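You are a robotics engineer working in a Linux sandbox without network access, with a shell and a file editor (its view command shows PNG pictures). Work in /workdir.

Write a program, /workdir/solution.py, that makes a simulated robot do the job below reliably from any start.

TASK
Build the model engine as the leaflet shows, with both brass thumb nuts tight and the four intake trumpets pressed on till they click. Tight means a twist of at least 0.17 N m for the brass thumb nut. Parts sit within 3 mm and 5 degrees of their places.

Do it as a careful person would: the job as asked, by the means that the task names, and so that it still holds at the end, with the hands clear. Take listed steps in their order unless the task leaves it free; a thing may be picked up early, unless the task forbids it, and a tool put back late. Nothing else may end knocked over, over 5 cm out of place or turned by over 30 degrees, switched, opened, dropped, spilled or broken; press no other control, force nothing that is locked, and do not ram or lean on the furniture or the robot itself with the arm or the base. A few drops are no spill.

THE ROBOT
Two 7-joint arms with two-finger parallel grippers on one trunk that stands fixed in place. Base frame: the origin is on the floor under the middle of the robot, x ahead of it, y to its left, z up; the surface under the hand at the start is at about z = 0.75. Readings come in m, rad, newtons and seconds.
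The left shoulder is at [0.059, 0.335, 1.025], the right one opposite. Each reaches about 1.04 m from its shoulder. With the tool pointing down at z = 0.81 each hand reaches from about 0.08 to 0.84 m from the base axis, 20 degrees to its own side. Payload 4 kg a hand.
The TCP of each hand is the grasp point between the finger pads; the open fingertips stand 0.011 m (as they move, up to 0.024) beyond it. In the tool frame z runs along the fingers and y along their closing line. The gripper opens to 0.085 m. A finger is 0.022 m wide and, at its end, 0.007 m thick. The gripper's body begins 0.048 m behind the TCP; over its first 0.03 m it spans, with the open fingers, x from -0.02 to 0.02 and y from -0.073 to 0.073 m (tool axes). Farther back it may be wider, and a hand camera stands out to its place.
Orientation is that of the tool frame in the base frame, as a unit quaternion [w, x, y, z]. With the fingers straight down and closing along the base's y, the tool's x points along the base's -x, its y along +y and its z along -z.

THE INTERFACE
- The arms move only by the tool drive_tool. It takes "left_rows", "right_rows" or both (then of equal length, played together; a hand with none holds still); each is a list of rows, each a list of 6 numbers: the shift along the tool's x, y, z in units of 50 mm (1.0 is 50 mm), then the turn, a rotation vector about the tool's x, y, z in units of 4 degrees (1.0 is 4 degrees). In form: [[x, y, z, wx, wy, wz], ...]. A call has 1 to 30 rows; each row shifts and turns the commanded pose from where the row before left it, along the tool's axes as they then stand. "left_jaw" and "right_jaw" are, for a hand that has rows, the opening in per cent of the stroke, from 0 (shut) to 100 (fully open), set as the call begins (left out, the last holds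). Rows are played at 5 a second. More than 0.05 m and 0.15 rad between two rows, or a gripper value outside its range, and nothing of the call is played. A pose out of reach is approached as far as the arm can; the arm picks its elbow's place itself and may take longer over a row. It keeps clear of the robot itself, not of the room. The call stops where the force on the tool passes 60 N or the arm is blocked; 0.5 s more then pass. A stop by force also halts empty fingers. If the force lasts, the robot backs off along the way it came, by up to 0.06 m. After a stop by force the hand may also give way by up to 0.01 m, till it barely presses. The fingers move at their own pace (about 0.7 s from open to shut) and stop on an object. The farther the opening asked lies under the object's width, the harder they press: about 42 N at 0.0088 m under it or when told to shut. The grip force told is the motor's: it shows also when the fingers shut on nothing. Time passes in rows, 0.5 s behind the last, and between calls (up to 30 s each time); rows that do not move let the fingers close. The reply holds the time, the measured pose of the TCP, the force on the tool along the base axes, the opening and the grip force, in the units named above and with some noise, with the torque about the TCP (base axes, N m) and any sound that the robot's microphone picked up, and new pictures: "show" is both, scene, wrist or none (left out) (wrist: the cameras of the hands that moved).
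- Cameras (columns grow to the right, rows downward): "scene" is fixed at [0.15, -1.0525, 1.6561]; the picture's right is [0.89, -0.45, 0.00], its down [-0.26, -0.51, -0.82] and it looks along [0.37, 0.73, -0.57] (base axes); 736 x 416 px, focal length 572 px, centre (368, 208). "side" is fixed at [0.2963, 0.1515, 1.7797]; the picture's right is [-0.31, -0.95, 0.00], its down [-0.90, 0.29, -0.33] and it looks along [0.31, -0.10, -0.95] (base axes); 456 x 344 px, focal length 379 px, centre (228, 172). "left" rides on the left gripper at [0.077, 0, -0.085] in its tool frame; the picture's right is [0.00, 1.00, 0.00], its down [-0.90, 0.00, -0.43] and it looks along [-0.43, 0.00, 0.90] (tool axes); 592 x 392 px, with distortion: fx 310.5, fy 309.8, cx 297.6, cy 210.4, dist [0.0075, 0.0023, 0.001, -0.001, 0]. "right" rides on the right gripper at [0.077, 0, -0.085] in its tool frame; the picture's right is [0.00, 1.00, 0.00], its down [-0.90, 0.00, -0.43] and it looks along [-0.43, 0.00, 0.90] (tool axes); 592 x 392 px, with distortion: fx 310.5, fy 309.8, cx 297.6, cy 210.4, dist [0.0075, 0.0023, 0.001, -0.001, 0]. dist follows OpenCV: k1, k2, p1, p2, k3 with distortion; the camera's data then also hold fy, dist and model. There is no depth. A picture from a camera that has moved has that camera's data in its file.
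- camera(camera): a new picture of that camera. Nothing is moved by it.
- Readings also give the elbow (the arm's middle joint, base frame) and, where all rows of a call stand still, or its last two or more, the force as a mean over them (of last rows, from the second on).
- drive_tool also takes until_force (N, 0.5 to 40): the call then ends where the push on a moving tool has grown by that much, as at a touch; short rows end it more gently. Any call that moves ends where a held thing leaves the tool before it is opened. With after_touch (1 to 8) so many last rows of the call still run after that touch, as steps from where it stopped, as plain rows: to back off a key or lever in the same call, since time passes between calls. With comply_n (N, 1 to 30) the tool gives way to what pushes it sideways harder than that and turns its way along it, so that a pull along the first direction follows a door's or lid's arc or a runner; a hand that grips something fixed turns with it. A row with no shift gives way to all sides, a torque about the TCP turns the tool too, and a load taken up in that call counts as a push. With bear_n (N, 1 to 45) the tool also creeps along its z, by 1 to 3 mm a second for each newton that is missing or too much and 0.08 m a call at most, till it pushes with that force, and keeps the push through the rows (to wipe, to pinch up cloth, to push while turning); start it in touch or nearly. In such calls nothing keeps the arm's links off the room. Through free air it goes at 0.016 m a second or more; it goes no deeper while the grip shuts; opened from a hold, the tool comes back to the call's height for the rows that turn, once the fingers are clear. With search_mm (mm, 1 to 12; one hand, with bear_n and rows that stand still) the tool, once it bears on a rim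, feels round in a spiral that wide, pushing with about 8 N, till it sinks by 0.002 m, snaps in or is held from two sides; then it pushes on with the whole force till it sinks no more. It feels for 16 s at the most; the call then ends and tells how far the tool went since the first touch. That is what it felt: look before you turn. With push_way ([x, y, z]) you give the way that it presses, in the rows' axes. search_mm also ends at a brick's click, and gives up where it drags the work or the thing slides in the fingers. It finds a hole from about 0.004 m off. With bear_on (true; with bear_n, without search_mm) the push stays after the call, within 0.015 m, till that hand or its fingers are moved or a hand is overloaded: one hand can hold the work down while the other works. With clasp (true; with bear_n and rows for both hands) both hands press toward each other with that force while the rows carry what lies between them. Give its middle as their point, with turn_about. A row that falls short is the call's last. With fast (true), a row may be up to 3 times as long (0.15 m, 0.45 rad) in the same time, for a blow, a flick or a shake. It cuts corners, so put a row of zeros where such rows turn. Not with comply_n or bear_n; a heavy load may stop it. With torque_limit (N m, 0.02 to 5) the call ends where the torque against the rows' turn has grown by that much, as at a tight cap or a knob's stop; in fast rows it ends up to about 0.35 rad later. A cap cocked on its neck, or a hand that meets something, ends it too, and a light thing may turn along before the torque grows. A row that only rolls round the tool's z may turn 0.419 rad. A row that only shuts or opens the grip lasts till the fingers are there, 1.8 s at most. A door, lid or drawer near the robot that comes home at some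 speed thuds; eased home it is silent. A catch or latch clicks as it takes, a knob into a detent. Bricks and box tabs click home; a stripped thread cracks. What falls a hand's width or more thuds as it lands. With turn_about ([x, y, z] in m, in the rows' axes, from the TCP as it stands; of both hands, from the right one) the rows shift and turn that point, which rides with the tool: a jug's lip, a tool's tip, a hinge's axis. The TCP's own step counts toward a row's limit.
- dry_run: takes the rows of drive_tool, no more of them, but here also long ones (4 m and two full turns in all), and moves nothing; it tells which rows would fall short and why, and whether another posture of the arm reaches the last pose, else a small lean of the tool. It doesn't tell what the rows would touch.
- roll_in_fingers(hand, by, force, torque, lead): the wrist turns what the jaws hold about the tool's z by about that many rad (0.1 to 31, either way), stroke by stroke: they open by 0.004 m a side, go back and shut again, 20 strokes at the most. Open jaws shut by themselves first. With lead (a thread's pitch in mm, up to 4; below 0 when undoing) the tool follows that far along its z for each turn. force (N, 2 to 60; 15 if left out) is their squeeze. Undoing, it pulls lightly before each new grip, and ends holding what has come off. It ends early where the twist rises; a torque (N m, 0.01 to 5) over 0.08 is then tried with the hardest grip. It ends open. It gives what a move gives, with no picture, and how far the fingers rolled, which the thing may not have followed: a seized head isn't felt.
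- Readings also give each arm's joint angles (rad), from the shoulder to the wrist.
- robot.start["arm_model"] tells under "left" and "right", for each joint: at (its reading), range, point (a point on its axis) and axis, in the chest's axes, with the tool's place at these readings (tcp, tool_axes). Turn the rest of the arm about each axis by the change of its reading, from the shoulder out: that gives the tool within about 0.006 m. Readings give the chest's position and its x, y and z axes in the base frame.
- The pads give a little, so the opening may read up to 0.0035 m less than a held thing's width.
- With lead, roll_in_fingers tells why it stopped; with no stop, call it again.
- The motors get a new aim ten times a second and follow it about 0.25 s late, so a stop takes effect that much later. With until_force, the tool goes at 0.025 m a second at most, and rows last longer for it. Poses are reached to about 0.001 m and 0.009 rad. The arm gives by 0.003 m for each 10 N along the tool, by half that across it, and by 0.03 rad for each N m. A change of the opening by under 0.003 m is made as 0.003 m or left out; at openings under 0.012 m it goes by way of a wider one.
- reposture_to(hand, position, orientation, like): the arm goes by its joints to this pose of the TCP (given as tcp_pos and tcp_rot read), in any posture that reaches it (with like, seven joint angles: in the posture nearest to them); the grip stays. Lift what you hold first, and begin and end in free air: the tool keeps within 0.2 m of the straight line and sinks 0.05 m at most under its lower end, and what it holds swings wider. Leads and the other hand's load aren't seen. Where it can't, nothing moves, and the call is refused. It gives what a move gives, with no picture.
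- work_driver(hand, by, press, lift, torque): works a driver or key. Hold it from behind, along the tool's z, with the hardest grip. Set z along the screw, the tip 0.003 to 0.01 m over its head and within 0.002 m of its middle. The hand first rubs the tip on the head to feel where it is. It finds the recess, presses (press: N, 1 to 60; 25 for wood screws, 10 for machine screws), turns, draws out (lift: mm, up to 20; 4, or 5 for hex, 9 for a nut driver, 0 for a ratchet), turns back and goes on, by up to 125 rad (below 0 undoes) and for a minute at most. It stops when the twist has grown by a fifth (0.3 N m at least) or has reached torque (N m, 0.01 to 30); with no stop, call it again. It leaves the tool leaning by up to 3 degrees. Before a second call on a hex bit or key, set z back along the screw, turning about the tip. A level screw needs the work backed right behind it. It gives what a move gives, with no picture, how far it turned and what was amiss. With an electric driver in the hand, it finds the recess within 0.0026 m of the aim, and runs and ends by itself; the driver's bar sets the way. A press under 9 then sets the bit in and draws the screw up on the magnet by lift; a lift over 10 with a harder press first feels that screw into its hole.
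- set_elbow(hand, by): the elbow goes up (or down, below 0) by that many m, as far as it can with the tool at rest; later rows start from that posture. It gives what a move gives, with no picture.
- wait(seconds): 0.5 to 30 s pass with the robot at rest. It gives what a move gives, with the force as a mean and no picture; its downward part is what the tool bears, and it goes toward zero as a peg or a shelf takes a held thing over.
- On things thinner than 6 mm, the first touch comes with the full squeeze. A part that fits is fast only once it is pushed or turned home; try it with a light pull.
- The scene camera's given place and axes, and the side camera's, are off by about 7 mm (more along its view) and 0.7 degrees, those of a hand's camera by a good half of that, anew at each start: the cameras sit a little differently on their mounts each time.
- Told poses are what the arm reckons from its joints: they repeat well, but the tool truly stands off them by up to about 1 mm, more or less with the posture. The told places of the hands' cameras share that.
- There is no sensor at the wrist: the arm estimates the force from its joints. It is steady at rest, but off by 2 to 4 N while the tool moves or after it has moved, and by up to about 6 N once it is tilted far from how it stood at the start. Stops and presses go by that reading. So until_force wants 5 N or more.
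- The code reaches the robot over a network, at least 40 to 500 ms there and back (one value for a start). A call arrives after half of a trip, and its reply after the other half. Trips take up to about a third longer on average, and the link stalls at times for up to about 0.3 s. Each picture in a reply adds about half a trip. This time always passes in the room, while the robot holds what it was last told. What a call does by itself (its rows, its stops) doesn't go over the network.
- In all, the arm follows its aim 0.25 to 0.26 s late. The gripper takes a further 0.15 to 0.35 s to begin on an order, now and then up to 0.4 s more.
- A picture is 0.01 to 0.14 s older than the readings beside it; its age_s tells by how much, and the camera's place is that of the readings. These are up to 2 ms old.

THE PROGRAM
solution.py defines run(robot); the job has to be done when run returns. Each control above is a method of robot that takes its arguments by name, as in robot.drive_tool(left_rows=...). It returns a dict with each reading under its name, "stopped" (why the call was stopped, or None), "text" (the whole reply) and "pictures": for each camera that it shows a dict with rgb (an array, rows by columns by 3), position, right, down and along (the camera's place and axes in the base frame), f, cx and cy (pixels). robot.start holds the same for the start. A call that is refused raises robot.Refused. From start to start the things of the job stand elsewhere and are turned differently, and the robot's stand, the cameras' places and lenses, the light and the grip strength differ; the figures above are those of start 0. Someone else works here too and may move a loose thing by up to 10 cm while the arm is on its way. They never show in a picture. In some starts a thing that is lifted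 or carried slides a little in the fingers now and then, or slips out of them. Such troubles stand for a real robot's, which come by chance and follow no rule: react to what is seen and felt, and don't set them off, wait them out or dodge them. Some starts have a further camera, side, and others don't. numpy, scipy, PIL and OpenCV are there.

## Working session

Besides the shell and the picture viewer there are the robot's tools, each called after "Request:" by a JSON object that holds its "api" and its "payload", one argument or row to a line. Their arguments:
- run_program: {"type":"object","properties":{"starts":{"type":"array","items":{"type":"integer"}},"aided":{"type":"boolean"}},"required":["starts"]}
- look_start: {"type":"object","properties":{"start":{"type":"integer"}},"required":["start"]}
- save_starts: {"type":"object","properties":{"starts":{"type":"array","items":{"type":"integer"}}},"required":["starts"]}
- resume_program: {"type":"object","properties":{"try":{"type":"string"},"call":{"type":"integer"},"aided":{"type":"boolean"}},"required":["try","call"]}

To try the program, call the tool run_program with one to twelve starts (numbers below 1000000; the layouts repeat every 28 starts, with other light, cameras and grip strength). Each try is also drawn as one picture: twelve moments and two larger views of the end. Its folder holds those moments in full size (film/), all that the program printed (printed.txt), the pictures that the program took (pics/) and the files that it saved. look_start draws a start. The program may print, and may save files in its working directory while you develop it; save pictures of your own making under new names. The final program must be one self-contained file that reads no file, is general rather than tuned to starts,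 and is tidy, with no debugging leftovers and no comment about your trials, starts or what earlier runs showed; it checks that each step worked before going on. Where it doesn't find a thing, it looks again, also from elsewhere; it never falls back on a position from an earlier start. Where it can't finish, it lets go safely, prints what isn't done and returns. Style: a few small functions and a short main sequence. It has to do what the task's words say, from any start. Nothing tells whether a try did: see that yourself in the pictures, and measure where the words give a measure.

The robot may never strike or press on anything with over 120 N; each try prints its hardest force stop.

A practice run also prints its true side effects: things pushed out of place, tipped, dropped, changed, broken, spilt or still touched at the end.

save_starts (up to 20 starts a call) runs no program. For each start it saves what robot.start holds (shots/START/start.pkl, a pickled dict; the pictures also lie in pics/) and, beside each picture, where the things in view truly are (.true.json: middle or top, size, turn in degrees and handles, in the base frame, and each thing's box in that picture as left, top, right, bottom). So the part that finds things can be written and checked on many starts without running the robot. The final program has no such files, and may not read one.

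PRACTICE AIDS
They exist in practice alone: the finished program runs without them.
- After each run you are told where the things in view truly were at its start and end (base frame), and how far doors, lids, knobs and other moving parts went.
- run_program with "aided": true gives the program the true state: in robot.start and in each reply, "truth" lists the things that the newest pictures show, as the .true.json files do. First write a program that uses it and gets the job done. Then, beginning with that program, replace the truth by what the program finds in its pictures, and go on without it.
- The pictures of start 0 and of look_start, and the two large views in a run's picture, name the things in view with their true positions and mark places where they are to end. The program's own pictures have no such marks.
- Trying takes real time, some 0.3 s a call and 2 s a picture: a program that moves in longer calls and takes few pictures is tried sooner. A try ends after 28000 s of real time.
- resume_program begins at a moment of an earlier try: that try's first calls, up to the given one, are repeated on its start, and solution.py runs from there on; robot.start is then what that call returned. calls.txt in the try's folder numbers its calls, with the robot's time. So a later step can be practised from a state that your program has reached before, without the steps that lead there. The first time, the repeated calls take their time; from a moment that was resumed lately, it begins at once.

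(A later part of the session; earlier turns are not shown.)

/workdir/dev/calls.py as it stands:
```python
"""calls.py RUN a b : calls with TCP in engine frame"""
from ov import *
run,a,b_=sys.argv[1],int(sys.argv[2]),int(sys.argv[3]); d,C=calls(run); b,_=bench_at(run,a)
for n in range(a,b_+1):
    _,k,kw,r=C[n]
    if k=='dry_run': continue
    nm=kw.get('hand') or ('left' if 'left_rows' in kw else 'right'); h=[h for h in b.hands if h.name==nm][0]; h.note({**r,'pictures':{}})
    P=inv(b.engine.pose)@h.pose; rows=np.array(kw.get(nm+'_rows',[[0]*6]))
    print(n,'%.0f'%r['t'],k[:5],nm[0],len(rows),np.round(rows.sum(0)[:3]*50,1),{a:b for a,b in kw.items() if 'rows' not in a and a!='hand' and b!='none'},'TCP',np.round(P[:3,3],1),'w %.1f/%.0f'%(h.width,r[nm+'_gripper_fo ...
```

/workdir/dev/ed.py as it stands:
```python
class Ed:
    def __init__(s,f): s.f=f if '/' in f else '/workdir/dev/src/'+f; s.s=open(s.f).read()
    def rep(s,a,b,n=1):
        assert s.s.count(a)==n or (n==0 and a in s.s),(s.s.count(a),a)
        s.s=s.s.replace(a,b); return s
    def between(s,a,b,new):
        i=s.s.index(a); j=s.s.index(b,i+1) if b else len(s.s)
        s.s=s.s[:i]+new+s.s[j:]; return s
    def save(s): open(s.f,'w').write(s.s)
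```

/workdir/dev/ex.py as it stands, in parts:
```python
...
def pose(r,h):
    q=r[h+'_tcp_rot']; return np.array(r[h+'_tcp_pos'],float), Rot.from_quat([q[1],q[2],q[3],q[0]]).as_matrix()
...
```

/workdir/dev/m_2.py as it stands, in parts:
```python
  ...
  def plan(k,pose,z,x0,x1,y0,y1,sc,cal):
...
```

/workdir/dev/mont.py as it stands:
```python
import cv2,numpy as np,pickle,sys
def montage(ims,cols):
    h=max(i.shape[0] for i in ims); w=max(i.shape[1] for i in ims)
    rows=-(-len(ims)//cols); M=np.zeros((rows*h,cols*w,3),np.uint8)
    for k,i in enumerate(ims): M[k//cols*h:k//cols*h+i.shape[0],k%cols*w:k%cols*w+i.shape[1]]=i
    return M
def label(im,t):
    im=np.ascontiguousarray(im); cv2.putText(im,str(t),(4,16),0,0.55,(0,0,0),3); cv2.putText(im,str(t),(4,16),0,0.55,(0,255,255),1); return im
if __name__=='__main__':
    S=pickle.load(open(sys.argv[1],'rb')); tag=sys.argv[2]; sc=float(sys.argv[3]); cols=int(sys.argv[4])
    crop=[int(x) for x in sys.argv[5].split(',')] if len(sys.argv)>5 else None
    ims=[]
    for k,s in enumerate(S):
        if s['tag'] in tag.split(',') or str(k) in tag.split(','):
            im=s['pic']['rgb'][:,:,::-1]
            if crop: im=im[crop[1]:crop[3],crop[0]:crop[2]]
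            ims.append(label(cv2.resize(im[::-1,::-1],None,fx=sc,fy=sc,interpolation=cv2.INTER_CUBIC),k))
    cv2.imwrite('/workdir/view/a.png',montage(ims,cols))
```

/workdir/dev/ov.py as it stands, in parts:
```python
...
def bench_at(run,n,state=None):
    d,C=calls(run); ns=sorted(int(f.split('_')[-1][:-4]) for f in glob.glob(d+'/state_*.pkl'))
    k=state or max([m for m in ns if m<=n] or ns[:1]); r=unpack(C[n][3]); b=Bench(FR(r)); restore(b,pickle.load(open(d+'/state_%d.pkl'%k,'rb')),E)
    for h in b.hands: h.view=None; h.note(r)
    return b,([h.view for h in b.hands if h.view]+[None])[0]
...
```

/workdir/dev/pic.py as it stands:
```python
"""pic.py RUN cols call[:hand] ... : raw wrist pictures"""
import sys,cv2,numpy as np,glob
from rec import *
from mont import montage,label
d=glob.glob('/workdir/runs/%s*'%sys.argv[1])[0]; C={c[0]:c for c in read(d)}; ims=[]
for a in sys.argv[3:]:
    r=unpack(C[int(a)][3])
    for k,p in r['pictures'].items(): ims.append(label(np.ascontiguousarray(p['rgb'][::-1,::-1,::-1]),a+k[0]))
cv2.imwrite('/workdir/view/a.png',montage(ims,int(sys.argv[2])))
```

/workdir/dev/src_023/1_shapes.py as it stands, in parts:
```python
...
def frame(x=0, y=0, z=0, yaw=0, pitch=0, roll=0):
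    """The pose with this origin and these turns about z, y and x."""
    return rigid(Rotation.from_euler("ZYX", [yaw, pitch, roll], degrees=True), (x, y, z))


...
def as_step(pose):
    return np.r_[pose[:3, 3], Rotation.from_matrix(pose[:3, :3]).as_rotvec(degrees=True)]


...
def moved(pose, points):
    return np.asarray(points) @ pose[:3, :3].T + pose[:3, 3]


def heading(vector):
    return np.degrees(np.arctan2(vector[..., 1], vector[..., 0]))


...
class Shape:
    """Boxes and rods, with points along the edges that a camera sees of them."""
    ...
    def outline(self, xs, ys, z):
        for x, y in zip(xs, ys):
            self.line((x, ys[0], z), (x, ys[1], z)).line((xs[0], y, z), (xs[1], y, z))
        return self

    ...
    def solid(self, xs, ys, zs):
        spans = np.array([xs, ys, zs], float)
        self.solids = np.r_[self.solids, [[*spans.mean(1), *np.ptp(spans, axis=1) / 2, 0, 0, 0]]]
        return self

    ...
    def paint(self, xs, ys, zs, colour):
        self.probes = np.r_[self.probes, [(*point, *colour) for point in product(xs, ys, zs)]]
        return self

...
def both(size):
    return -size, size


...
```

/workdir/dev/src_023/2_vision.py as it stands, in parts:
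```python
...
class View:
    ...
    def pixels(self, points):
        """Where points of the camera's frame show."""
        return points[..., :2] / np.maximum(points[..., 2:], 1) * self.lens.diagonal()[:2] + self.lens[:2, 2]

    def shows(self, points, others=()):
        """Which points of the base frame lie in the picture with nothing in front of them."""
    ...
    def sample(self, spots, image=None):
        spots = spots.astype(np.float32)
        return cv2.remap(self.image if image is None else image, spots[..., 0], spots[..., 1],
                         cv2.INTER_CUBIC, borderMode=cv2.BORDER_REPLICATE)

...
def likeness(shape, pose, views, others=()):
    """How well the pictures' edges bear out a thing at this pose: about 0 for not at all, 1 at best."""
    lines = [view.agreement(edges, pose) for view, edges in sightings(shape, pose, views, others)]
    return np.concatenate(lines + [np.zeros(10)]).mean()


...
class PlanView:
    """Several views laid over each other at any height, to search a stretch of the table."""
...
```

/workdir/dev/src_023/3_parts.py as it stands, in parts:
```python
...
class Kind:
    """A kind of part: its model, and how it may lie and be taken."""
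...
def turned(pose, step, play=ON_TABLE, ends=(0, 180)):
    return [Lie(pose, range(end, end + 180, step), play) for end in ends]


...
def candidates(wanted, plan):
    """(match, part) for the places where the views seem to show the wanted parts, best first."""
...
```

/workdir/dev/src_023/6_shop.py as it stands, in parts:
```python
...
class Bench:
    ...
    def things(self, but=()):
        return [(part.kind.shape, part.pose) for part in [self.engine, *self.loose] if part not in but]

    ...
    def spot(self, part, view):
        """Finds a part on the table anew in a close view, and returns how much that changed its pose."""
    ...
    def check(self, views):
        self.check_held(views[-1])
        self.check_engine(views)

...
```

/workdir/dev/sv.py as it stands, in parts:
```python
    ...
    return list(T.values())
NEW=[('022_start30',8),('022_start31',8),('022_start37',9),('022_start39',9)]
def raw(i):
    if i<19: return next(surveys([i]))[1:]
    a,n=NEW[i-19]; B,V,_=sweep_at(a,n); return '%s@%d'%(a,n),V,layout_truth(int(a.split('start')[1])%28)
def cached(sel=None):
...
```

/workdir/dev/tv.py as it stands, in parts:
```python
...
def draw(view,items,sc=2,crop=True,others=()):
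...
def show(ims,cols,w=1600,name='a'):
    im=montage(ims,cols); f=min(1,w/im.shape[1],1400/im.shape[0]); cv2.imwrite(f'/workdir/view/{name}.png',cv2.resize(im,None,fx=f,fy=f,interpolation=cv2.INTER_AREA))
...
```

```bash
cd /workdir/dev; python - <<'EOF'
from ed import Ed
e=Ed('/workdir/dev/sv.py')
e.rep("('022_start39',9)]","('022_start39',9),('023_start33',8),('023_start34',0),('023_start35',9),('023_start36',8),('023_start41',8),('023_start45',0),('023_start50',8),('023_start51',9)]")
e.rep("a,n=NEW[i-19]; B","a,n=NEW[i-19]; n=n or int(open('/workdir/runs/%s/log.txt'%a).readline().split()[0]); B")
e.save()
EOF
cat > t_rest2.py <<'EOF'
from sv import *
def rest():
    shape = Shape(3).solid(both(71), both(36), (0, 4)).outline(both(71), both(36), 4)
    for end, (x, thick, y, gap, wide, top) in product(both(1), ((65, 3.7, 16.7, 5.8, 12, 29.3), (26, 2.5, -20.4, 5, 10, 22))):
        for side in both(1):
            shape.box((end * x - thick, end * x + thick), (y + side * gap, y + side * wide), (4, top))
    return shape.paint(both(50), (-30,-10), [4], NOT_GREY)
REST=Kind('rest',rest(),turned(frame(),3))
if __name__=='__main__':
  ims=[]
  for i,name,b,V,T,shapes in cached([int(a) for a in sys.argv[1:]]):
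    t=time.process_time(); plan=PlanView(V,BENCH,b.things()); out=[]
    cr=[t for t in T if t['name']=='crankshaft'] ; c=np.array(cr[0]['centre'])*1000 if cr else np.zeros(3)
    C=candidates({REST:1},plan)
    for s,p in C[:4]: out.append('%d(l%d) %s %.0f;'%(100*s,100*likeness(REST.shape,p.pose,V,plan.others),np.round(p.pose[:2,3]-c[:2]),heading(p.pose[:3,0])))
    p=C[0][1]; H=[]
    for v in V:
        P=moved(p.pose,[(x,y,4) for x in (-50,0,50) for y in (-30,-8)]); ok=v.shows(P,plan.others)
        if ok.any(): H+=list(v.sample(v.pixels(moved(inv(v.camera),P[ok]))[None],v.hue)[0]-v.hand.wood)
    print(i,name[-10:],' '.join(out),np.median(H,0),'%.0fs'%(time.process_time()-t),flush=True)
EOF
(python t_rest2.py $(seq 0 2 30) > /tmp/r0.txt 2>&1 &  python t_rest2.py $(seq 1 2 29) > /tmp/r1.txt 2>&1; wait); sort -n /tmp/r0.txt /tmp/r1.txt
```

```text
0 006_start0 30(l37) [-17.  -1.] -87; 9(l12) [-58.  -3.] 93; 3(l5) [ 30. -53.] -86; 1(l1) [-60.  50.] 90; [-0.21  0.1   0.11] 5s
1 007_start1 33(l30) [-17.  -2.] -82; 11(l10) [-58.  -8.] 99; 5(l4) [  4. -40.] -61; 5(l4) [-65.  45.] 97; [-0.26  0.12  0.15] 5s
2 07_start13 37(l36) [-16.   0.] -94; 13(l13) [-2. -1.] -94; 9(l8) [-57.   2.] 87; 5(l5) [-57.  52.] 93; [-0.25  0.12  0.13] 6s
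3 07_start15 41(l37) [-16.   3.] -101; 15(l14) [-25.   3.] -93; 12(l10) [-56.  11.] 79; 11(l12) [17. -3.] 79; [-0.27  0.12  0.14] 5s
4 07_start17 28(l26) [-17.   0.] -90; 7(l7) [ -69. -437.] 96; 2(l2) [-58.   0.] 89; 0(l0) [ -38. -534.] -88; [-0.23  0.13  0.11] 5s
5 007_start2 32(l31) [-15.   2.] -98; 11(l10) [-1. -0.] -99; 7(l6) [-55.   7.] 84; 1(l1) [ -70. -514.] 80; [-0.2   0.11  0.1 ] 5s
6 07_start20 42(l38) [-15.   0.] -90; 14(l14) [-33.   0.] -90; 14(l13) [-24.   2.] -98; 13(l11) [-56.  -0.] 90; [-0.22  0.11  0.11] 5s
7 07_start23 39(l36) [-46.  74.] -94; 19(l17) [-13.  71.] 85; 12(l11) [-56.  72.] -87; 10(l10) [-6. 73.] 93; [-0.19  0.1   0.09] 5s
8 07_start25 37(l38) [-16.   1.] -92; 17(l16) [-28.   1.] -87; 15(l16) [32.  0.] 90; 15(l18) [17.  0.] 88; [-0.17  0.09  0.08] 5s
9 07_start26 40(l37) [-14.   5.] -106; 8(l8) [-54.  16.] 74; 2(l2) [-144.  641.] -17; 2(l2) [ 22. -93.] -27; [-0.18  0.1   0.09] 5s
10 07_start27 35(l32) [-17.  -2.] -86; 7(l7) [-58.  -4.] 93; 1(l1) [ -45. -438.] 94; 1(l1) [ -77. -540.] 81; [-0.21  0.11  0.1 ] 5s
11 007_start3 18(l16) [-28. 111.] -93; 1(l1) [ -81. -372.] 84; 0(l0) [ -45. -412.] 179; 0(l0) [ -44. -424.] -89; [-0.24  0.12  0.13] 5s
12 007_start8 34(l31) [-15.  -0.] -86; 11(l11) [-16.  -9.] -85; 10(l9) [-28.  -2.] -81; 9(l8) [-57.  -3.] 94; [-0.2   0.11  0.1 ] 5s
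13 5_start1@9 38(l34) [-17.  -2.] -82; 21(l19) [-22.  -3.] -81; 14(l13) [-58.  -8.] 99; 7(l6) [-68.  41.] 104; [-0.27  0.12  0.15] 5s
14 _start1@35 36(l33) [132. -12.] -82; 14(l13) [ 92. -18.] 99; 13(l12) [123. -15.] -74; 10(l9) [160.  -7.] 102; [-0.26  0.12  0.14] 5s
15 5_start2@8 34(l32) [-16.   2.] -98; 24(l23) [-19.   3.] -96; 15(l15) [17. -2.] 82; 8(l7) [-56.   8.] 83; [-0.21  0.11  0.11] 5s
16 5_start3@8 17(l15) [-20. 111.] -93; 9(l8) [-27. 114.] -106; 6(l6) [-238. -444.] -88; 5(l5) [  5. 104.] 73; [-0.26  0.12  0.14] 5s
17 5_start4@8 41(l37) [-17.  -0.] -88; 17(l18) [12.  0.] 89; 11(l10) [-56.  -3.] 96; 5(l5) [-59.  51.] 91; [-0.2   0.1   0.11] 5s
18 _start4@75 35(l32) [130.  -6.] -89; 14(l12) [89. -7.] 91; 4(l4) [87. 44.] 92; 0(l0) [ 108. -485.] -96; [-0.2   0.1   0.11] 5s
19 _start30@8 36(l33) [-16.   3.] -98; 7(l7) [-56.   8.] 84; 5(l5) [ -97. -389.] 90; 2(l2) [-200. -391.] 89; [-0.21  0.12  0.09] 5s
20 _start31@8 20(l18) [-27. 111.] -93; 7(l7) [-243. -442.] -93; 2(l2) [-191. -316.] 84; 0(l-2) [  96. -493.] 0; [-0.27  0.14  0.13] 5s
21 _start37@9 41(l37) [-15.   0.] -90; 16(l15) [-15. -51.] -90; 16(l14) [-33.   1.] -91; 13(l12) [-56.   1.] 89; [-0.21  0.11  0.11] 5s
22 _start39@9 35(l31) [-15.   1.] -91; 18(l16) [-21.   1.] -91; 10(l9) [-56.   2.] 89; 7(l8) [-14.  26.] 89; [-0.23  0.12  0.12] 6s
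23 _start33@8 33(l31) [-15.   0.] -90; 10(l9) [-30.  -0.] -91; 9(l11) [15. -0.] 90; 8(l7) [-56.   0.] 90; [-0.24  0.13  0.11] 5s
24 _start34@8 37(l33) [-16.   2.] -93; 19(l17) [-21.   2.] -92; 14(l13) [-2.  1.] -93; 8(l7) [-57.   4.] 87; [-0.18  0.1   0.07] 5s
25 _start35@9 43(l39) [-16.   1.] -93; 15(l13) [-19. -51.] -93; 14(l13) [-57.   3.] 87; 14(l13) [-2. -0.] -94; [-0.22  0.12  0.11] 5s
26 _start36@8 33(l30) [-16.  -1.] -86; 8(l7) [-35.  -2.] -86; 6(l5) [-56.  -4.] 96; 5(l5) [-58.  50.] 90; [-0.2   0.11  0.1 ] 5s
27 _start41@8 36(l36) [-16.   1.] -94; 10(l11) [-2. -0.] -94; 8(l8) [-57.   3.] 87; 1(l1) [-56.  54.] 90; [-0.25  0.12  0.14] 5s
28 _start45@8 36(l33) [-17.   1.] -90; 15(l14) [-3.  1.] -90; 8(l8) [-58.   1.] 90; 6(l5) [ -67. -437.] 96; [-0.24  0.13  0.11] 5s
29 _start50@8 37(l34) [ 8. 23.] -100; 0(l0) [-147. -408.] 89; 0(l0) [-191. -366.] 83; 0(l0) [-163. -367.] 80; [-0.19  0.11  0.08] 5s
30 _start51@9 41(l38) [-47.  74.] -94; 21(l19) [-14.  71.] 86; 18(l16) [-41.  74.] -100; 14(l12) [-56.  72.] -87; [-0.22  0.11  0.1 ] 6s
```

```bash
cd /workdir/dev; cat > t_rest3.py <<'EOF'
from t_rest2 import *
import ov
ims=[]
for i,name,b,V,T,shapes in cached([29,20,30]):
    p=candidates({REST:1},PlanView(V,BENCH,b.things()))[0][1]; cr=[q for q in b.loose if q.kind is CRANKSHAFT][0]
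    run=name.split('@')[0]; n=[int(l.split()[0]) for l in open('/workdir/runs/%s/log.txt'%run) if ' spot ' in l][0]
    b2,v=ov.bench_at(run,n); c2=[q for q in b2.loose if q.kind is CRANKSHAFT][0]; b2.spot(c2,v)
    pose=fit(REST.shape,p.pose,[v],ON_TABLE,[(CRANKSHAFT.shape,c2.pose)],reaches=(4,3,2))
    print(name,as_step(inv(p.pose)@pose),c2.pose[:3,3],c2.pose[2,:3]); print(moved(inv(c2.pose)@pose,REST.shape.solids[1:,:3]+REST.shape.solids[1:,3:6]*(0,0,1)))
    ims.append(draw(v,[(REST.shape,pose),(CRANKSHAFT.shape,c2.pose)],3))
    if i==29:
        for n in (22,36):
            v=ov.bench_at(run,n)[1]; ims.append(draw(v,[],2))
show(ims,3)
EOF
python t_rest3.py
```

```text
023_start50@8 [-0.35  0.79 -0.09 -0.    0.   -0.14] [ 716.56 -129.42  777.  ] [ 0. -0.  1.]
[[ 86.34 -29.8    2.02]
 [ 82.78 -47.24   2.03]
 [ 55.24  12.98  -5.17]
 [ 52.25  -1.72  -5.16]
 [-41.03  -3.8    2.48]
 [-44.59 -21.24   2.49]
 [  4.3   23.38  -4.98]
 [  1.3    8.68  -4.97]]Traceback (most recent call last):
  File "/workdir/dev/t_rest3.py", line 7, in <module>
    b2,v=ov.bench_at(run,n); c2=[q for q in b2.loose if q.kind is CRANKSHAFT][0]; b2.spot(c2,v)
                                                                                  ~~~~~~~^^^^^^
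  File "/workdir/dev/engine.py", line 1163, in spot
    raise Trouble(f"the {part.kind.name} is not where it was")
engine.Trouble: the crankshaft is not where it was
```

View /workdir/view/a.png

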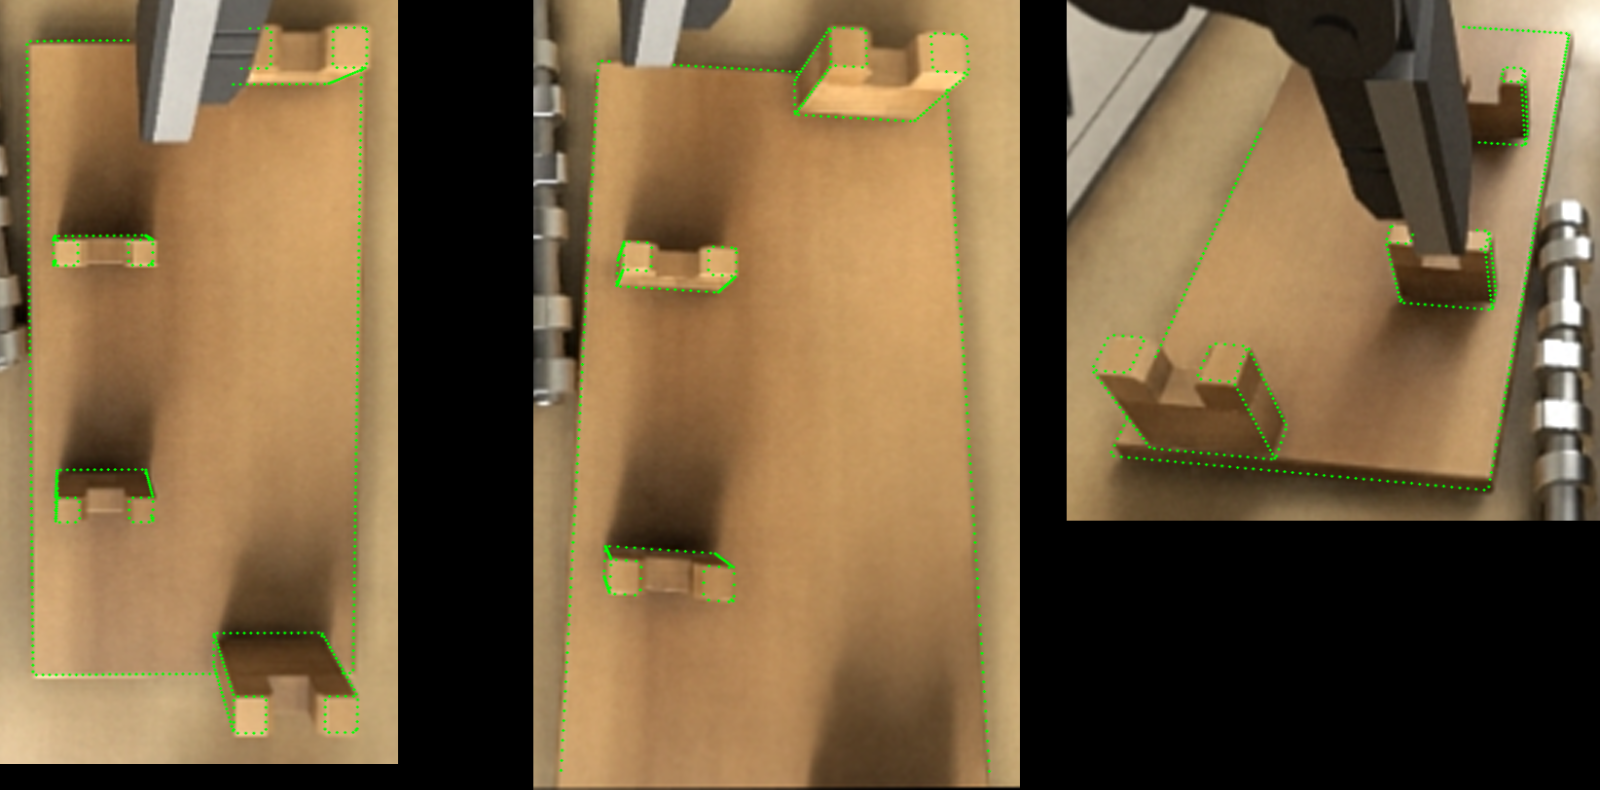

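```bash
cd /workdir; f(){ echo "== $1"; awk -v a=$2 -v b=$3 '$1>=a && $1<=b' runs/023_start$1/log.txt | grep -v "eng " | cut -c1-170; }; f 36 120 150; f 36 262 345; f 41 335 365; f 33 70 96; f 35 112 145; f 35 226 245
```

```text
== 36
 120  245   lower left 3.5 [0.5 -0.3 84.3] F [2.0 0.1 4.1] 
 123  250   SEATED 0.2 cylinder head 59/59/59 [0.1 -0.2 0.6 0.2 0.0 0.0]
 125  255 PLAN camshaft l cost 4 from [682.6 -100.9 11.9] tilt 20 -> seat tilt 0 0.1s J56 [9.5 72.6]
 126  260   spot 27/27/6/6/24/24/12/12 m 50 [0.3 1.1 -0.1 0.1 0.0 2.1]
 131  269    !! take the fingers did not find the camshaft [] [50.8]
 131  269 PRINT Trouble: the fingers did not find the camshaft
 140  288 LOCATE 25s engine [434.8 175.5 -82.2] {'cover': 1, 'b nut': 2, 'shaft': 1, 'umpet': 4}
 142  318 PLAN camshaft r cost 4 from [682.2 -101.1 12.2] tilt 2 -> seat tilt 0 0.1s J56 [16.6 76.3]
 143  322   spot 6/6/6/6/9/9/6/6 m 58 [-2.2 -0.6 -5.7 0.0 2.1 2.6]
 147  330   took w 10.9
 148  333   held 37/11/5/24/21/16/14/22 [0.2 0.1 -0.1 -0.0 2.1 0.1] w 10.9
== 36
 262  867   held 65/66/11/66/32/6/33/27 [0.3 0.4 -0.4 -0.2 -0.1 -0.0] w 20.8
 265  870   lower left -0.3 [-41.7 -29.3 131.4] F [0.1 -1.0 -0.9] 
 266  872   held 65/67/13/69/15/10/33/31 [0.2 0.1 -0.3 -0.3 -0.1 -0.0] w 20.8
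 271  878   lower left 8.9 [-41.7 -24.7 111.6] F [0.4 0.0 -2.3] STOP
 272  880   lower left 8.0 [-42.0 -23.6 110.7] F [-0.3 -0.6 -0.1] STOP
 274  882   held 19/0/2/14/21/2/17/-1 [0.0 0.0 0.0 0.0 0.0 0.0] w 20.3
 276  886   lower left 8.3 [-41.6 -28.1 111.0] F [-0.8 -0.3 -0.3] STOP
 277  888   lower left 8.3 [-41.8 -28.3 111.0] F [-1.1 0.3 -0.3] STOP
 279  890   held 19/2/2/22/21/6/22/9 [0.0 0.0 0.0 0.0 0.0 0.0] w 20.0
 282  895   lower left 7.9 [-40.2 -29.0 110.7] F [0.4 -0.8 -0.4] STOP
 283  896   lower left 7.8 [-40.1 -29.0 110.6] F [0.7 0.1 -0.5] STOP
 285  899   held 20/8/6/24/25/8/20/12 [0.0 0.0 0.0 0.0 0.0 0.0] w 20.0
 290  906   lower left 8.0 [-42.4 -29.7 110.7] F [-2.3 -0.3 -0.1] STOP
 291  907   lower left 8.0 [-42.1 -29.3 110.7] F [-0.3 -1.3 -1.6] STOP
 293  910   held 19/3/0/25/25/4/18/12 [0.0 0.0 0.0 0.0 0.0 0.0] w 20.0
 298  916   lower left 8.0 [-41.1 -28.0 110.7] F [-0.1 -0.3 0.1] STOP
 299  918   lower left 8.0 [-40.7 -27.8 110.7] F [-0.4 -1.1 0.6] STOP
 301  920   held 12/9/6/20/24/8/19/14 [-5.9 -0.0 1.0 0.1 -1.4 0.0] w 20.0
 303  924   lower left 6.6 [-41.1 -30.8 109.3] F [-0.5 -0.2 -0.6] STOP
 304  926   lower left 6.7 [-40.9 -30.5 109.4] F [0.7 -0.4 -1.2] STOP
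 305  927    !! feed the intake trumpet does not go into its seat [] [9.6]
 305  927 PRINT Trouble: the intake trumpet does not go into its seat
 313  944 LOCATE 26s engine [434.6 175.7 -82.3] {'umpet': 3}
 315  974 PLAN intake trumpet l cost 19 held -> stage0 [540.0 280.0] tilt 2 0.4s J56 [25.7 74.2]
 316  979   held 14/11/-2/2/0/10/0/8 [0.0 0.0 0.0 0.0 0.0 0.0] w 20.0
 318  982   lower left 2.2 [-89.6 118.3 0.2] F [-0.9 -0.3 -1.0] STOP
 321  985 PLAN intake trumpet l cost 3 from [540.0 280.0 0.0] tilt 0 -> seat tilt 0 0.3s J56 [12.1 51.1]
 322  988   spot 5/5/11/11/14/14/23/23 m 10 [-3.1 10.0 0.0 -0.0 0.0 0.1]
 323  988 PLAN intake trumpet l cost 3 from [531.1 274.4 0.0] tilt 0 -> seat tilt 0 0.4s J56 [13.5 51.9]
 324  992   spot 4/4/8/8/5/5/21/21 m 10 [0.4 -0.5 0.0 0.0 0.0 -0.1]
 331 1001   took w 20.8
 332 1004   held 65/63/16/46/12/8/26/30 [0.4 0.2 0.5 0.2 0.6 0.0] w 20.8
 334 1006   lower left -0.1 [-42.7 -29.1 131.6] F [0.2 -0.4 -0.1] 
 335 1008   held 68/68/11/70/18/7/36/26 [0.2 -0.0 -0.0 0.1 0.5 0.0] w 20.8
 340 1014   lower left 3.3 [-42.4 -28.6 106.0] F [-0.6 -0.3 7.7] 
 343 1018   SEATED 0.3 intake trumpet 70/70/68 [0.1 0.2 0.8 -0.7 1.3 0.0]
== 41
 336  926    TEXT: None | heard: snap
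 339  930   pressed True
 339  930   SEATED 0.4 intake trumpet 73/70/70 [-0.1 -0.1 -1.4 0.2 1.0 -0.0]
 340  930 PLAN intake trumpet r cost 42 from [438.3 -346.9 9.1] tilt 0 -> stage1 [429.5 -181.8] tilt 0 2.0s J56 [15.5 81.9]
 341  936   spot 41/41/5/5/60/60/7/7 m 3 [0.0 0.1 0.2 -0.1 0.0 0.0]
 345  942    !! take the fingers did not find the intake trumpet [] [3.4]
 345  942 PRINT Trouble: the fingers did not find the intake trumpet
 354  963 LOCATE 26s engine [596.4 -123.5 89.3] {'umpet': 2}
 356  994 PLAN intake trumpet r cost 26 from [532.3 -315.9 9.0] tilt 35 -> stage0 [460.0 -200.0] tilt 52 0.4s J56 [25.2 79.1]
 358 1003   spot 33/33/18/18/73/73/4/4 m 2 [-0.0 -0.1 0.5 -1.1 0.0 0.0]
 365 1012   took w 13.9
== 33
  70  140   held 84/84/31/25/25/32/66/72 [-0.0 -0.0 -0.1 0.1 -0.1 0.0] w 23.6
  71  142   lower left -0.7 [-14.2 -0.0 66.7] F [1.6 0.0 2.3] 
  73  145   SEATED 0.2 cylinder liner 85/85/85 [-0.0 0.0 -0.7 0.0 -0.1 0.0]
  74  145 PLAN cylinder liner r cost 6 from [518.1 183.5 0.1] tilt 10 -> seat tilt 10 0.3s J56 [15.0 60.0]
  75  149   spot 13/13/6/6/59/59/14/14 m 0 [-0.3 -0.7 -0.0 0.0 -0.0 -0.0]
  79  154    !! take the fingers did not find the cylinder liner [] [0.9]
  79  154 PRINT Trouble: the fingers did not find the cylinder liner
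  88  171 LOCATE 26s engine [604.5 -124.0 -82.9] {'cover': 1, ' head': 1, 'shaft': 1, 'umpet': 4, 'b nut': 2, 'liner': 2}
  90  201 PLAN cylinder liner r cost 7 from [483.5 275.5 0.1] tilt 20 -> seat tilt 20 0.3s J56 [37.2 83.2]
  91  205   spot 6/6/12/12/75/75/6/6 m -6 [0.1 -0.4 -0.0 -0.0 0.0 0.0]
  96  211   took w 23.1
== 35
 112  213   lower left 0.2 [41.9 -0.4 71.3] F [1.6 0.9 -0.6] 
 116  218   SEATED 0.1 cylinder liner 71/71/3 [-0.1 -0.0 -0.2 0.0 -0.0 0.0]
 118  221 PLAN cylinder head r cost 7 from [719.6 -202.6 0.3] tilt 10 -> seat tilt 10 0.1s J56 [0.2 71.8]
 119  227   spot 49/49/26/26/12/12/40/40 m 43 [1.5 -0.8 -0.1 0.0 0.0 -0.0]
 123  233   took w 56.7
 124  234    TEXT: stopped in row 5 (right hand): the held thing left the tool; the commanded pose is now the measured one | heard: thud
 124  234 PRINT Trouble: the cylinder head slipped out of the fingers
 132  253 LOCATE 27s engine [595.4 119.3 -90.0] {'cover': 1, ' head': 1, 'shaft': 1, 'b nut': 2, 'umpet': 4}
 134  288   NOT SEATED inf cylinder head 31/20/19 [1.0 -0.5 -9.7 0.1 1.3 -0.2]
 135  288 PLAN cylinder head r cost 6 from [730.4 -237.2 0.1] tilt 10 -> seat tilt 10 0.0s J56 [1.8 76.1]
 136  292   spot 13/13/35/35/49/49/28/28 m 24 [1.5 -1.2 -0.2 0.0 0.0 0.2]
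 141  301   took w 56.7
 142  305   held 61/62/52/61/36/38/43/37 [-0.4 -0.1 0.9 -0.3 -0.7 -0.1] w 56.7
== 35
 226  602 PLAN thumb nut r cost 10 from [724.4 -104.8 -0.1] tilt 0 -> seat tilt 0 0.1s J56 [0.5 72.6]
 227  607   spot 0/0/33/33/32/32 m 31 [-33.9 31.6 -0.0 0.0 0.0 0.0]
 228  607 PLAN thumb nut r cost 8 from [690.5 -73.2 -0.1] tilt 0 -> seat tilt 0 0.1s J56 [7.8 83.6]
 229  610    !! spot the thumb nut is not where it was [17.2 17.2 10.6 10.6] [5.1]
 229  610    !! take the thumb nut is not where it was [17.2 17.2 10.6 10.6] [5.1]
 229  610 PRINT Trouble: the thumb nut is not where it was
 238  627 LOCATE 26s engine [595.3 119.5 -90.1] {'b nut': 1, 'umpet': 4}
 240  656 PLAN thumb nut r cost 7 from [654.6 -53.8 0.1] tilt 0 -> seat tilt 0 0.4s J56 [16.5 76.5]
 241  661   spot 20/20/28/28/73/73/17/17 m 8 [-1.5 0.8 -0.0 -0.0 0.0 -0.1]
```

```bash
cd /workdir/dev; python calls.py 023_start35 119 125; python calls.py 023_start35 136 143;  python pic.py 023_start35 3 119 136 142 227 229 241; cat ../runs/023_start35/printed.txt | head -20; ls ../runs/023_start35/ | head -20
```

```text
119 227 drive r 20 [389.3   1.  224.6] {'right_jaw': 82.06330597889801, 'show': 'wrist'} TCP [309.9 121.4  77.9] w 69.6/0 F [-1. -1.  0.] Tz 0.29  
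120 229 drive r 1 [-5.2  0.4 19.5] {} TCP [310.1 119.8  58.2] w 69.6/0 F [-0. -1.  0.] Tz 0.10  
121 231 drive r 5 [-6.1 -0.2 34.9] {'until_force': 12} TCP [310.3 120.   22.5] w 69.6/0 F [ 0. -0.  1.] Tz 0.16  
122 232 drive r 1 [0. 0. 0.] {'right_jaw': 52.75498241500586} TCP [310.3 119.9  22.6] w 56.7/32 F [-0. -0.  1.] Tz 0.15  
123 233 drive r 3 [  9.5  -0.  -54.2] {} TCP [310.4 120.3  77.5] w 56.7/33 F [ 0. -1. -1.] Tz 0.15  
124 234 drive r 21 [  64.6 -317.6  -89.3] {'show': 'wrist'} TCP [308.  119.5 227.9] w 44.8/0 F [-0. -1.  2.] Tz 0.33 stopped in row 5 (right hand): ['heard: thud']
125 235 drive l 1 [-0.  0.  0.] {} TCP [-408.6 -208.4  282.6] w 31.1/0 F [ 1.  1. -2.] Tz 0.08  
136 292 drive r 19 [-176.3  295.8   64.5] {'right_jaw': 82.06330597889801, 'show': 'wrist'} TCP [345.  131.6  78.7] w 69.6/0 F [-1. -0.  1.] Tz 0.22  
137 295 drive r 1 [-3.8 -0.4 19.6] {} TCP [344.6 131.8  58.3] w 69.6/0 F [-1. -1.  0.] Tz 0.22  
138 298 drive r 5 [-6.1  0.1 34. ] {'until_force': 12} TCP [345.  132.6  25. ] w 69.6/0 F [-1. -1.  0.] Tz 0.16  
139 299 drive r 1 [-1.6 -0.4  1. ] {} TCP [344.2 131.   23.9] w 69.6/0 F [ 0. -1.  1.] Tz 0.21  
140 300 drive r 1 [0. 0. 0.] {'right_jaw': 52.75498241500586} TCP [344.5 131.1  24.1] w 56.7/33 F [-2. -1.  1.] Tz 0.22  
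141 301 drive r 3 [  9.4   0.  -54.2] {} TCP [344.7 130.5  78.9] w 56.7/32 F [-1. -1. -0.] Tz 0.32  
142 305 drive r 19 [ 106.5 -347.5  -82.9] {'show': 'wrist'} TCP [  4.5 -65.3 173.6] w 56.7/33 F [-1. -1. -1.] Tz -0.08  
143 307 drive r 2 [ 0.1 56.3 -0.9] {} TCP [  4.4  -8.  175. ] w 56.7/33 F [-1. -1. -2.] Tz 0.11  
calls.pkl
calls.txt
engine_used.py
film
film.png
log.txt
pics
printed.txt
solution.py
state_106.pkl
state_116.pkl
state_132.pkl
state_134.pkl
state_147.pkl
state_156.pkl
state_167.pkl
state_176.pkl
state_187.pkl
state_196.pkl
state_20.pkl
```

View /workdir/view/a.png

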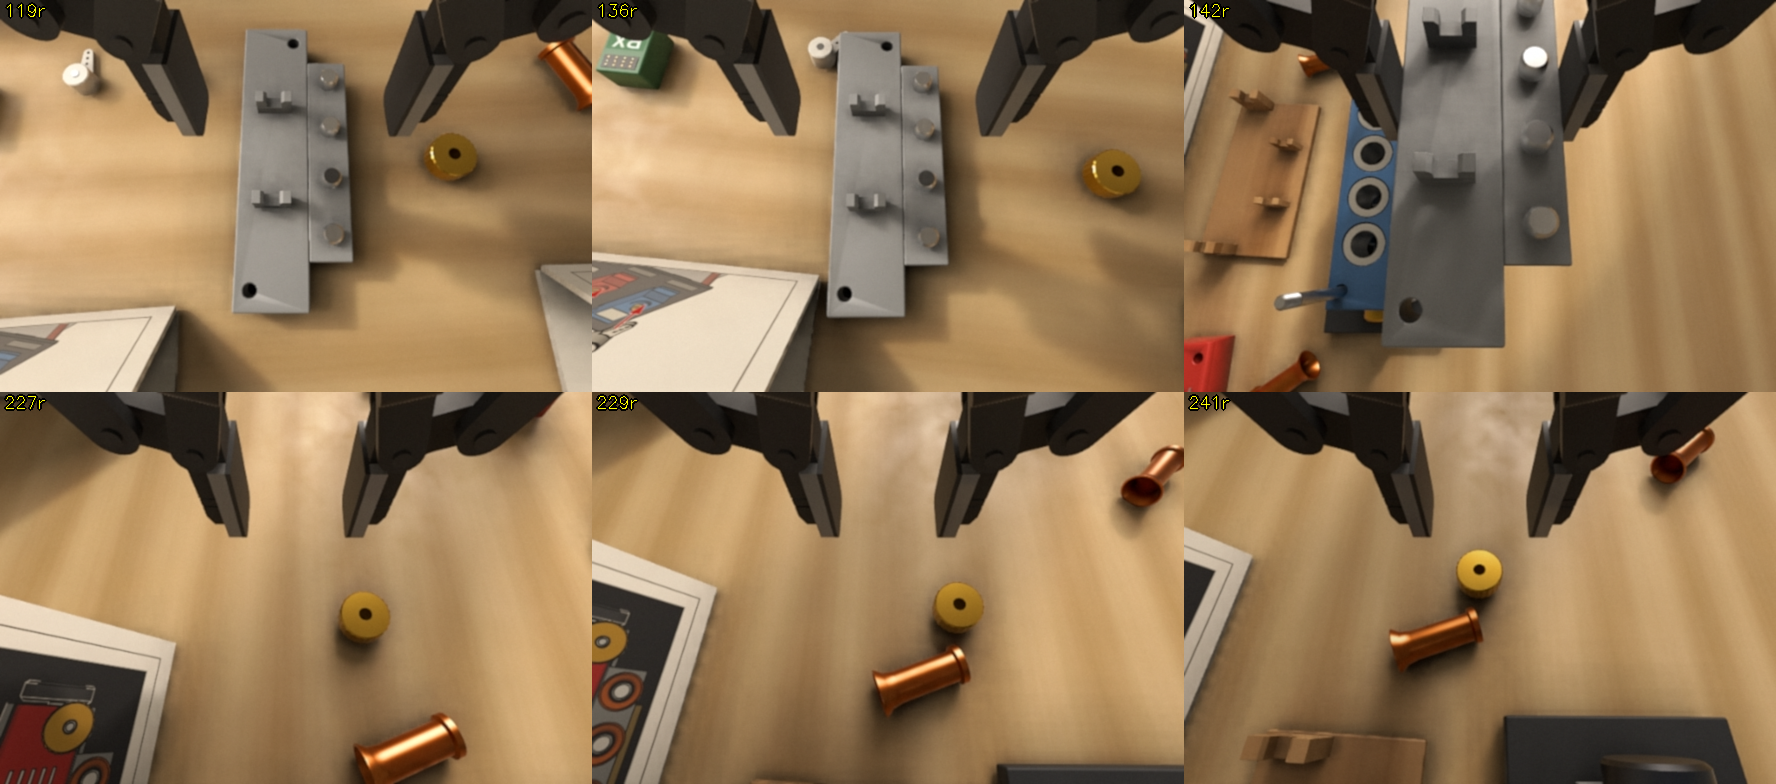

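View /workdir/runs/023_start35/film.png

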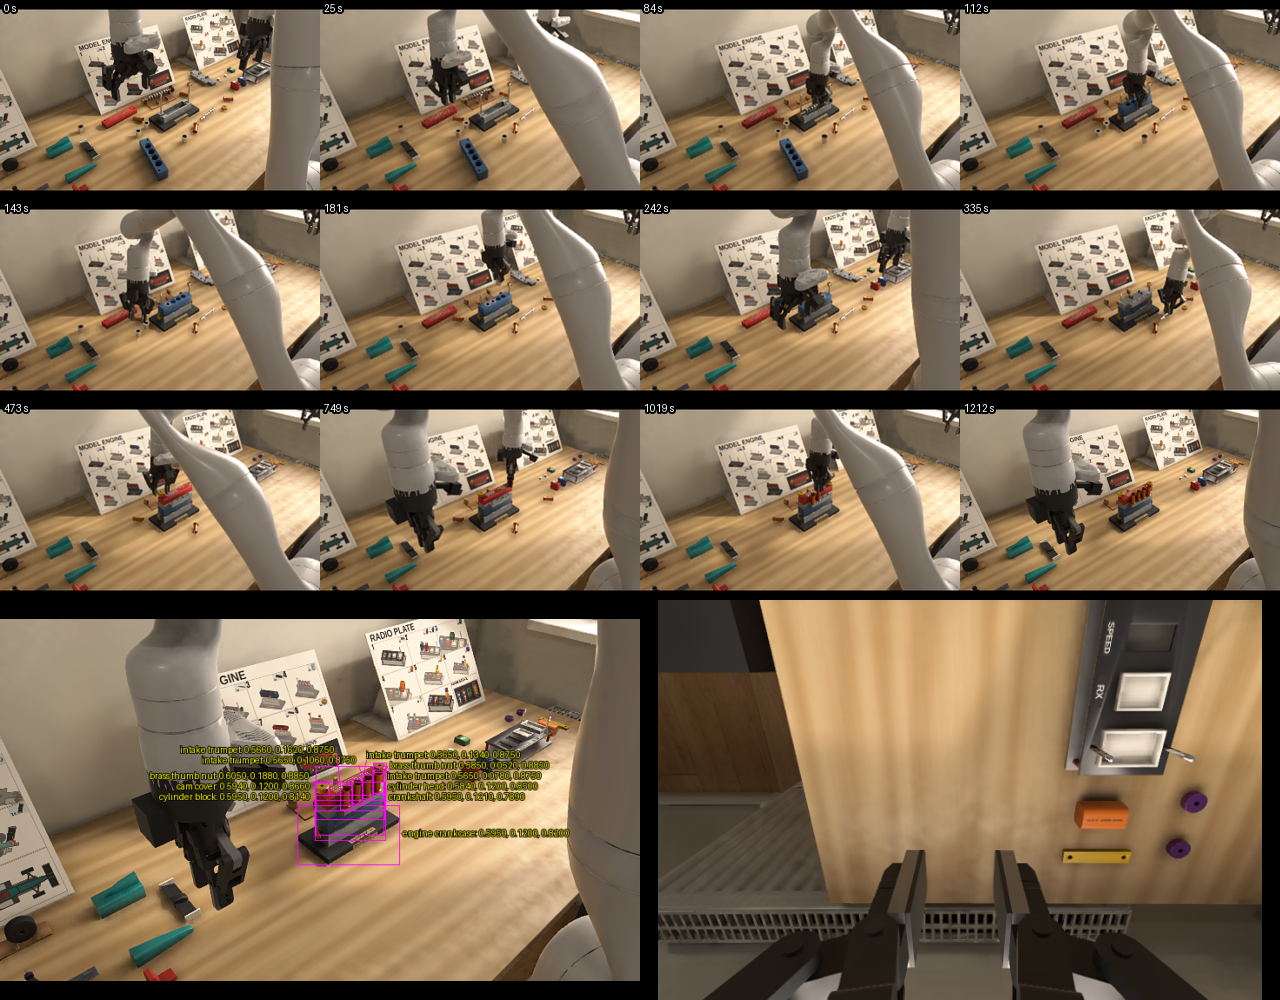

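```bash
cd /workdir/dev; python calls.py 023_start36 262 274; cat > /tmp/v.py <<'EOF'
from ov import *
ims=[]
for n in (262,266,274,335):
    b,v=bench_at('023_start36',n); h=v.hand
    if h.part: 
        b.check([v]); print(n,as_step(h.grip.held), b.engine.pose[:3,3])
        ims.append(draw(v,[(TRUMPET.shape,v.tool@h.grip.held),(b.built.shape,b.engine.pose)],2,crop=False))
show(ims,2)
EOF
PYTHONPATH=. python /tmp/v.py; grep " eng " ../runs/023_start36/log.txt | awk '$1>255 && $1<345'
```

```text
262 867 drive l 9 [ 49.5 148.9 -94.4] {'show': 'wrist'} TCP [-41.7 -30.8 206.1] w 20.8/35 F [ 0. -1. -1.] Tz 0.27  
263 868 drive l 1 [-2.8 -3.2  0.9] {} TCP [-44.4 -26.1 205.4] w 20.8/34 F [-0. -1. -0.] Tz 0.24  
264 869 drive l 1 [1.1 0.6 0.2] {} TCP [-43.3 -27.  205.3] w 20.8/35 F [ 0. -0. -1.] Tz 0.16  
265 870 drive l 3 [-0.1  0.1 18.4] {'until_force': 12} TCP [-43.4 -27.  186.6] w 20.8/34 F [ 0. -1. -1.] Tz 0.23  
266 872 drive l 2 [ 0. -0.  0.] {'show': 'wrist'} TCP [-43.4 -26.9 187.1] w 20.8/35 F [ 0. -1. -1.] Tz 0.23  
267 873 drive l 1 [-0.1  0.1  0.5] {} TCP [-43.  -26.7 187.1] w 20.8/35 F [-0. -2. -1.] Tz 0.23  
268 874 drive l 1 [-0.5  0.4  0.5] {} TCP [-43.6 -27.8 186. ] w 20.8/35 F [ 1. -2. -1.] Tz 0.23  
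269 875 drive l 1 [-0.1 -0.8 -0.6] {} TCP [-43.4 -26.7 187. ] w 20.8/35 F [ 0. -1. -2.] Tz 0.19  
270 876 drive l 1 [-0.1  0.3  0.4] {} TCP [-43.3 -27.  186.3] w 20.8/34 F [ 1. -1. -1.] Tz 0.06  
271 878 drive l 4 [-0.   0.2 28.7] {'until_force': 15} TCP [-43.3 -23.5 166.5] w 20.3/32 F [ 0.  0. -2.] Tz 0.25 stopped in row 4 (left hand):  
272 880 drive l 2 [-0.   0.2  8.9] {'until_force': 15} TCP [-43.3 -22.3 165.6] w 20.3/33 F [-0. -1. -0.] Tz 0.14 stopped in row 2 (left hand):  
273 881 drive l 3 [ -0.1  -0.5 -21. ] {'until_force': 12} TCP [-42.8 -23.7 185.7] w 20.3/32 F [ 0.  0. -2.] Tz -0.16  
274 882 drive l 2 [ 0. -0.  0.] {'show': 'wrist'} TCP [-42.8 -23.7 186. ] w 20.3/33 F [-0.  1. -2.] Tz -0.13  
 262  867   eng 64 [-0.8 1.8 -0.2 0.3]
 266  872   eng 65 [0.1 -0.0 -0.3 0.0]
 274  882   eng 66 [0.0 -0.1 -0.0 0.0]
 279  890   eng 66 [0.0 -0.0 -0.0 0.0]
 285  899   eng 65 [-0.1 0.2 -0.0 0.0]
 293  910   eng 66 [-0.2 -0.1 0.0 -0.0]
 301  920   eng 66 [0.3 -0.0 -0.1 -0.0]
 332 1004   eng 70 [-0.2 -0.2 -0.3 -0.1]
 335 1008   eng 67 [-0.1 0.1 -0.6 -0.0]
 343 1018   eng 71 [0.0 -0.0 -0.4 -0.0]Traceback (most recent call last):
  File "/tmp/v.py", line 1, in <module>
    from ov import *
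  File "/workdir/dev/ov.py", line 2, in <module>
    from tv import *
  File "/workdir/dev/tv.py", line 4, in <module>
    from engine import *
  File "/workdir/dev/engine.py", line 13, in <module>
    import cv2
ModuleNotFoundError: No module named 'cv2'
```

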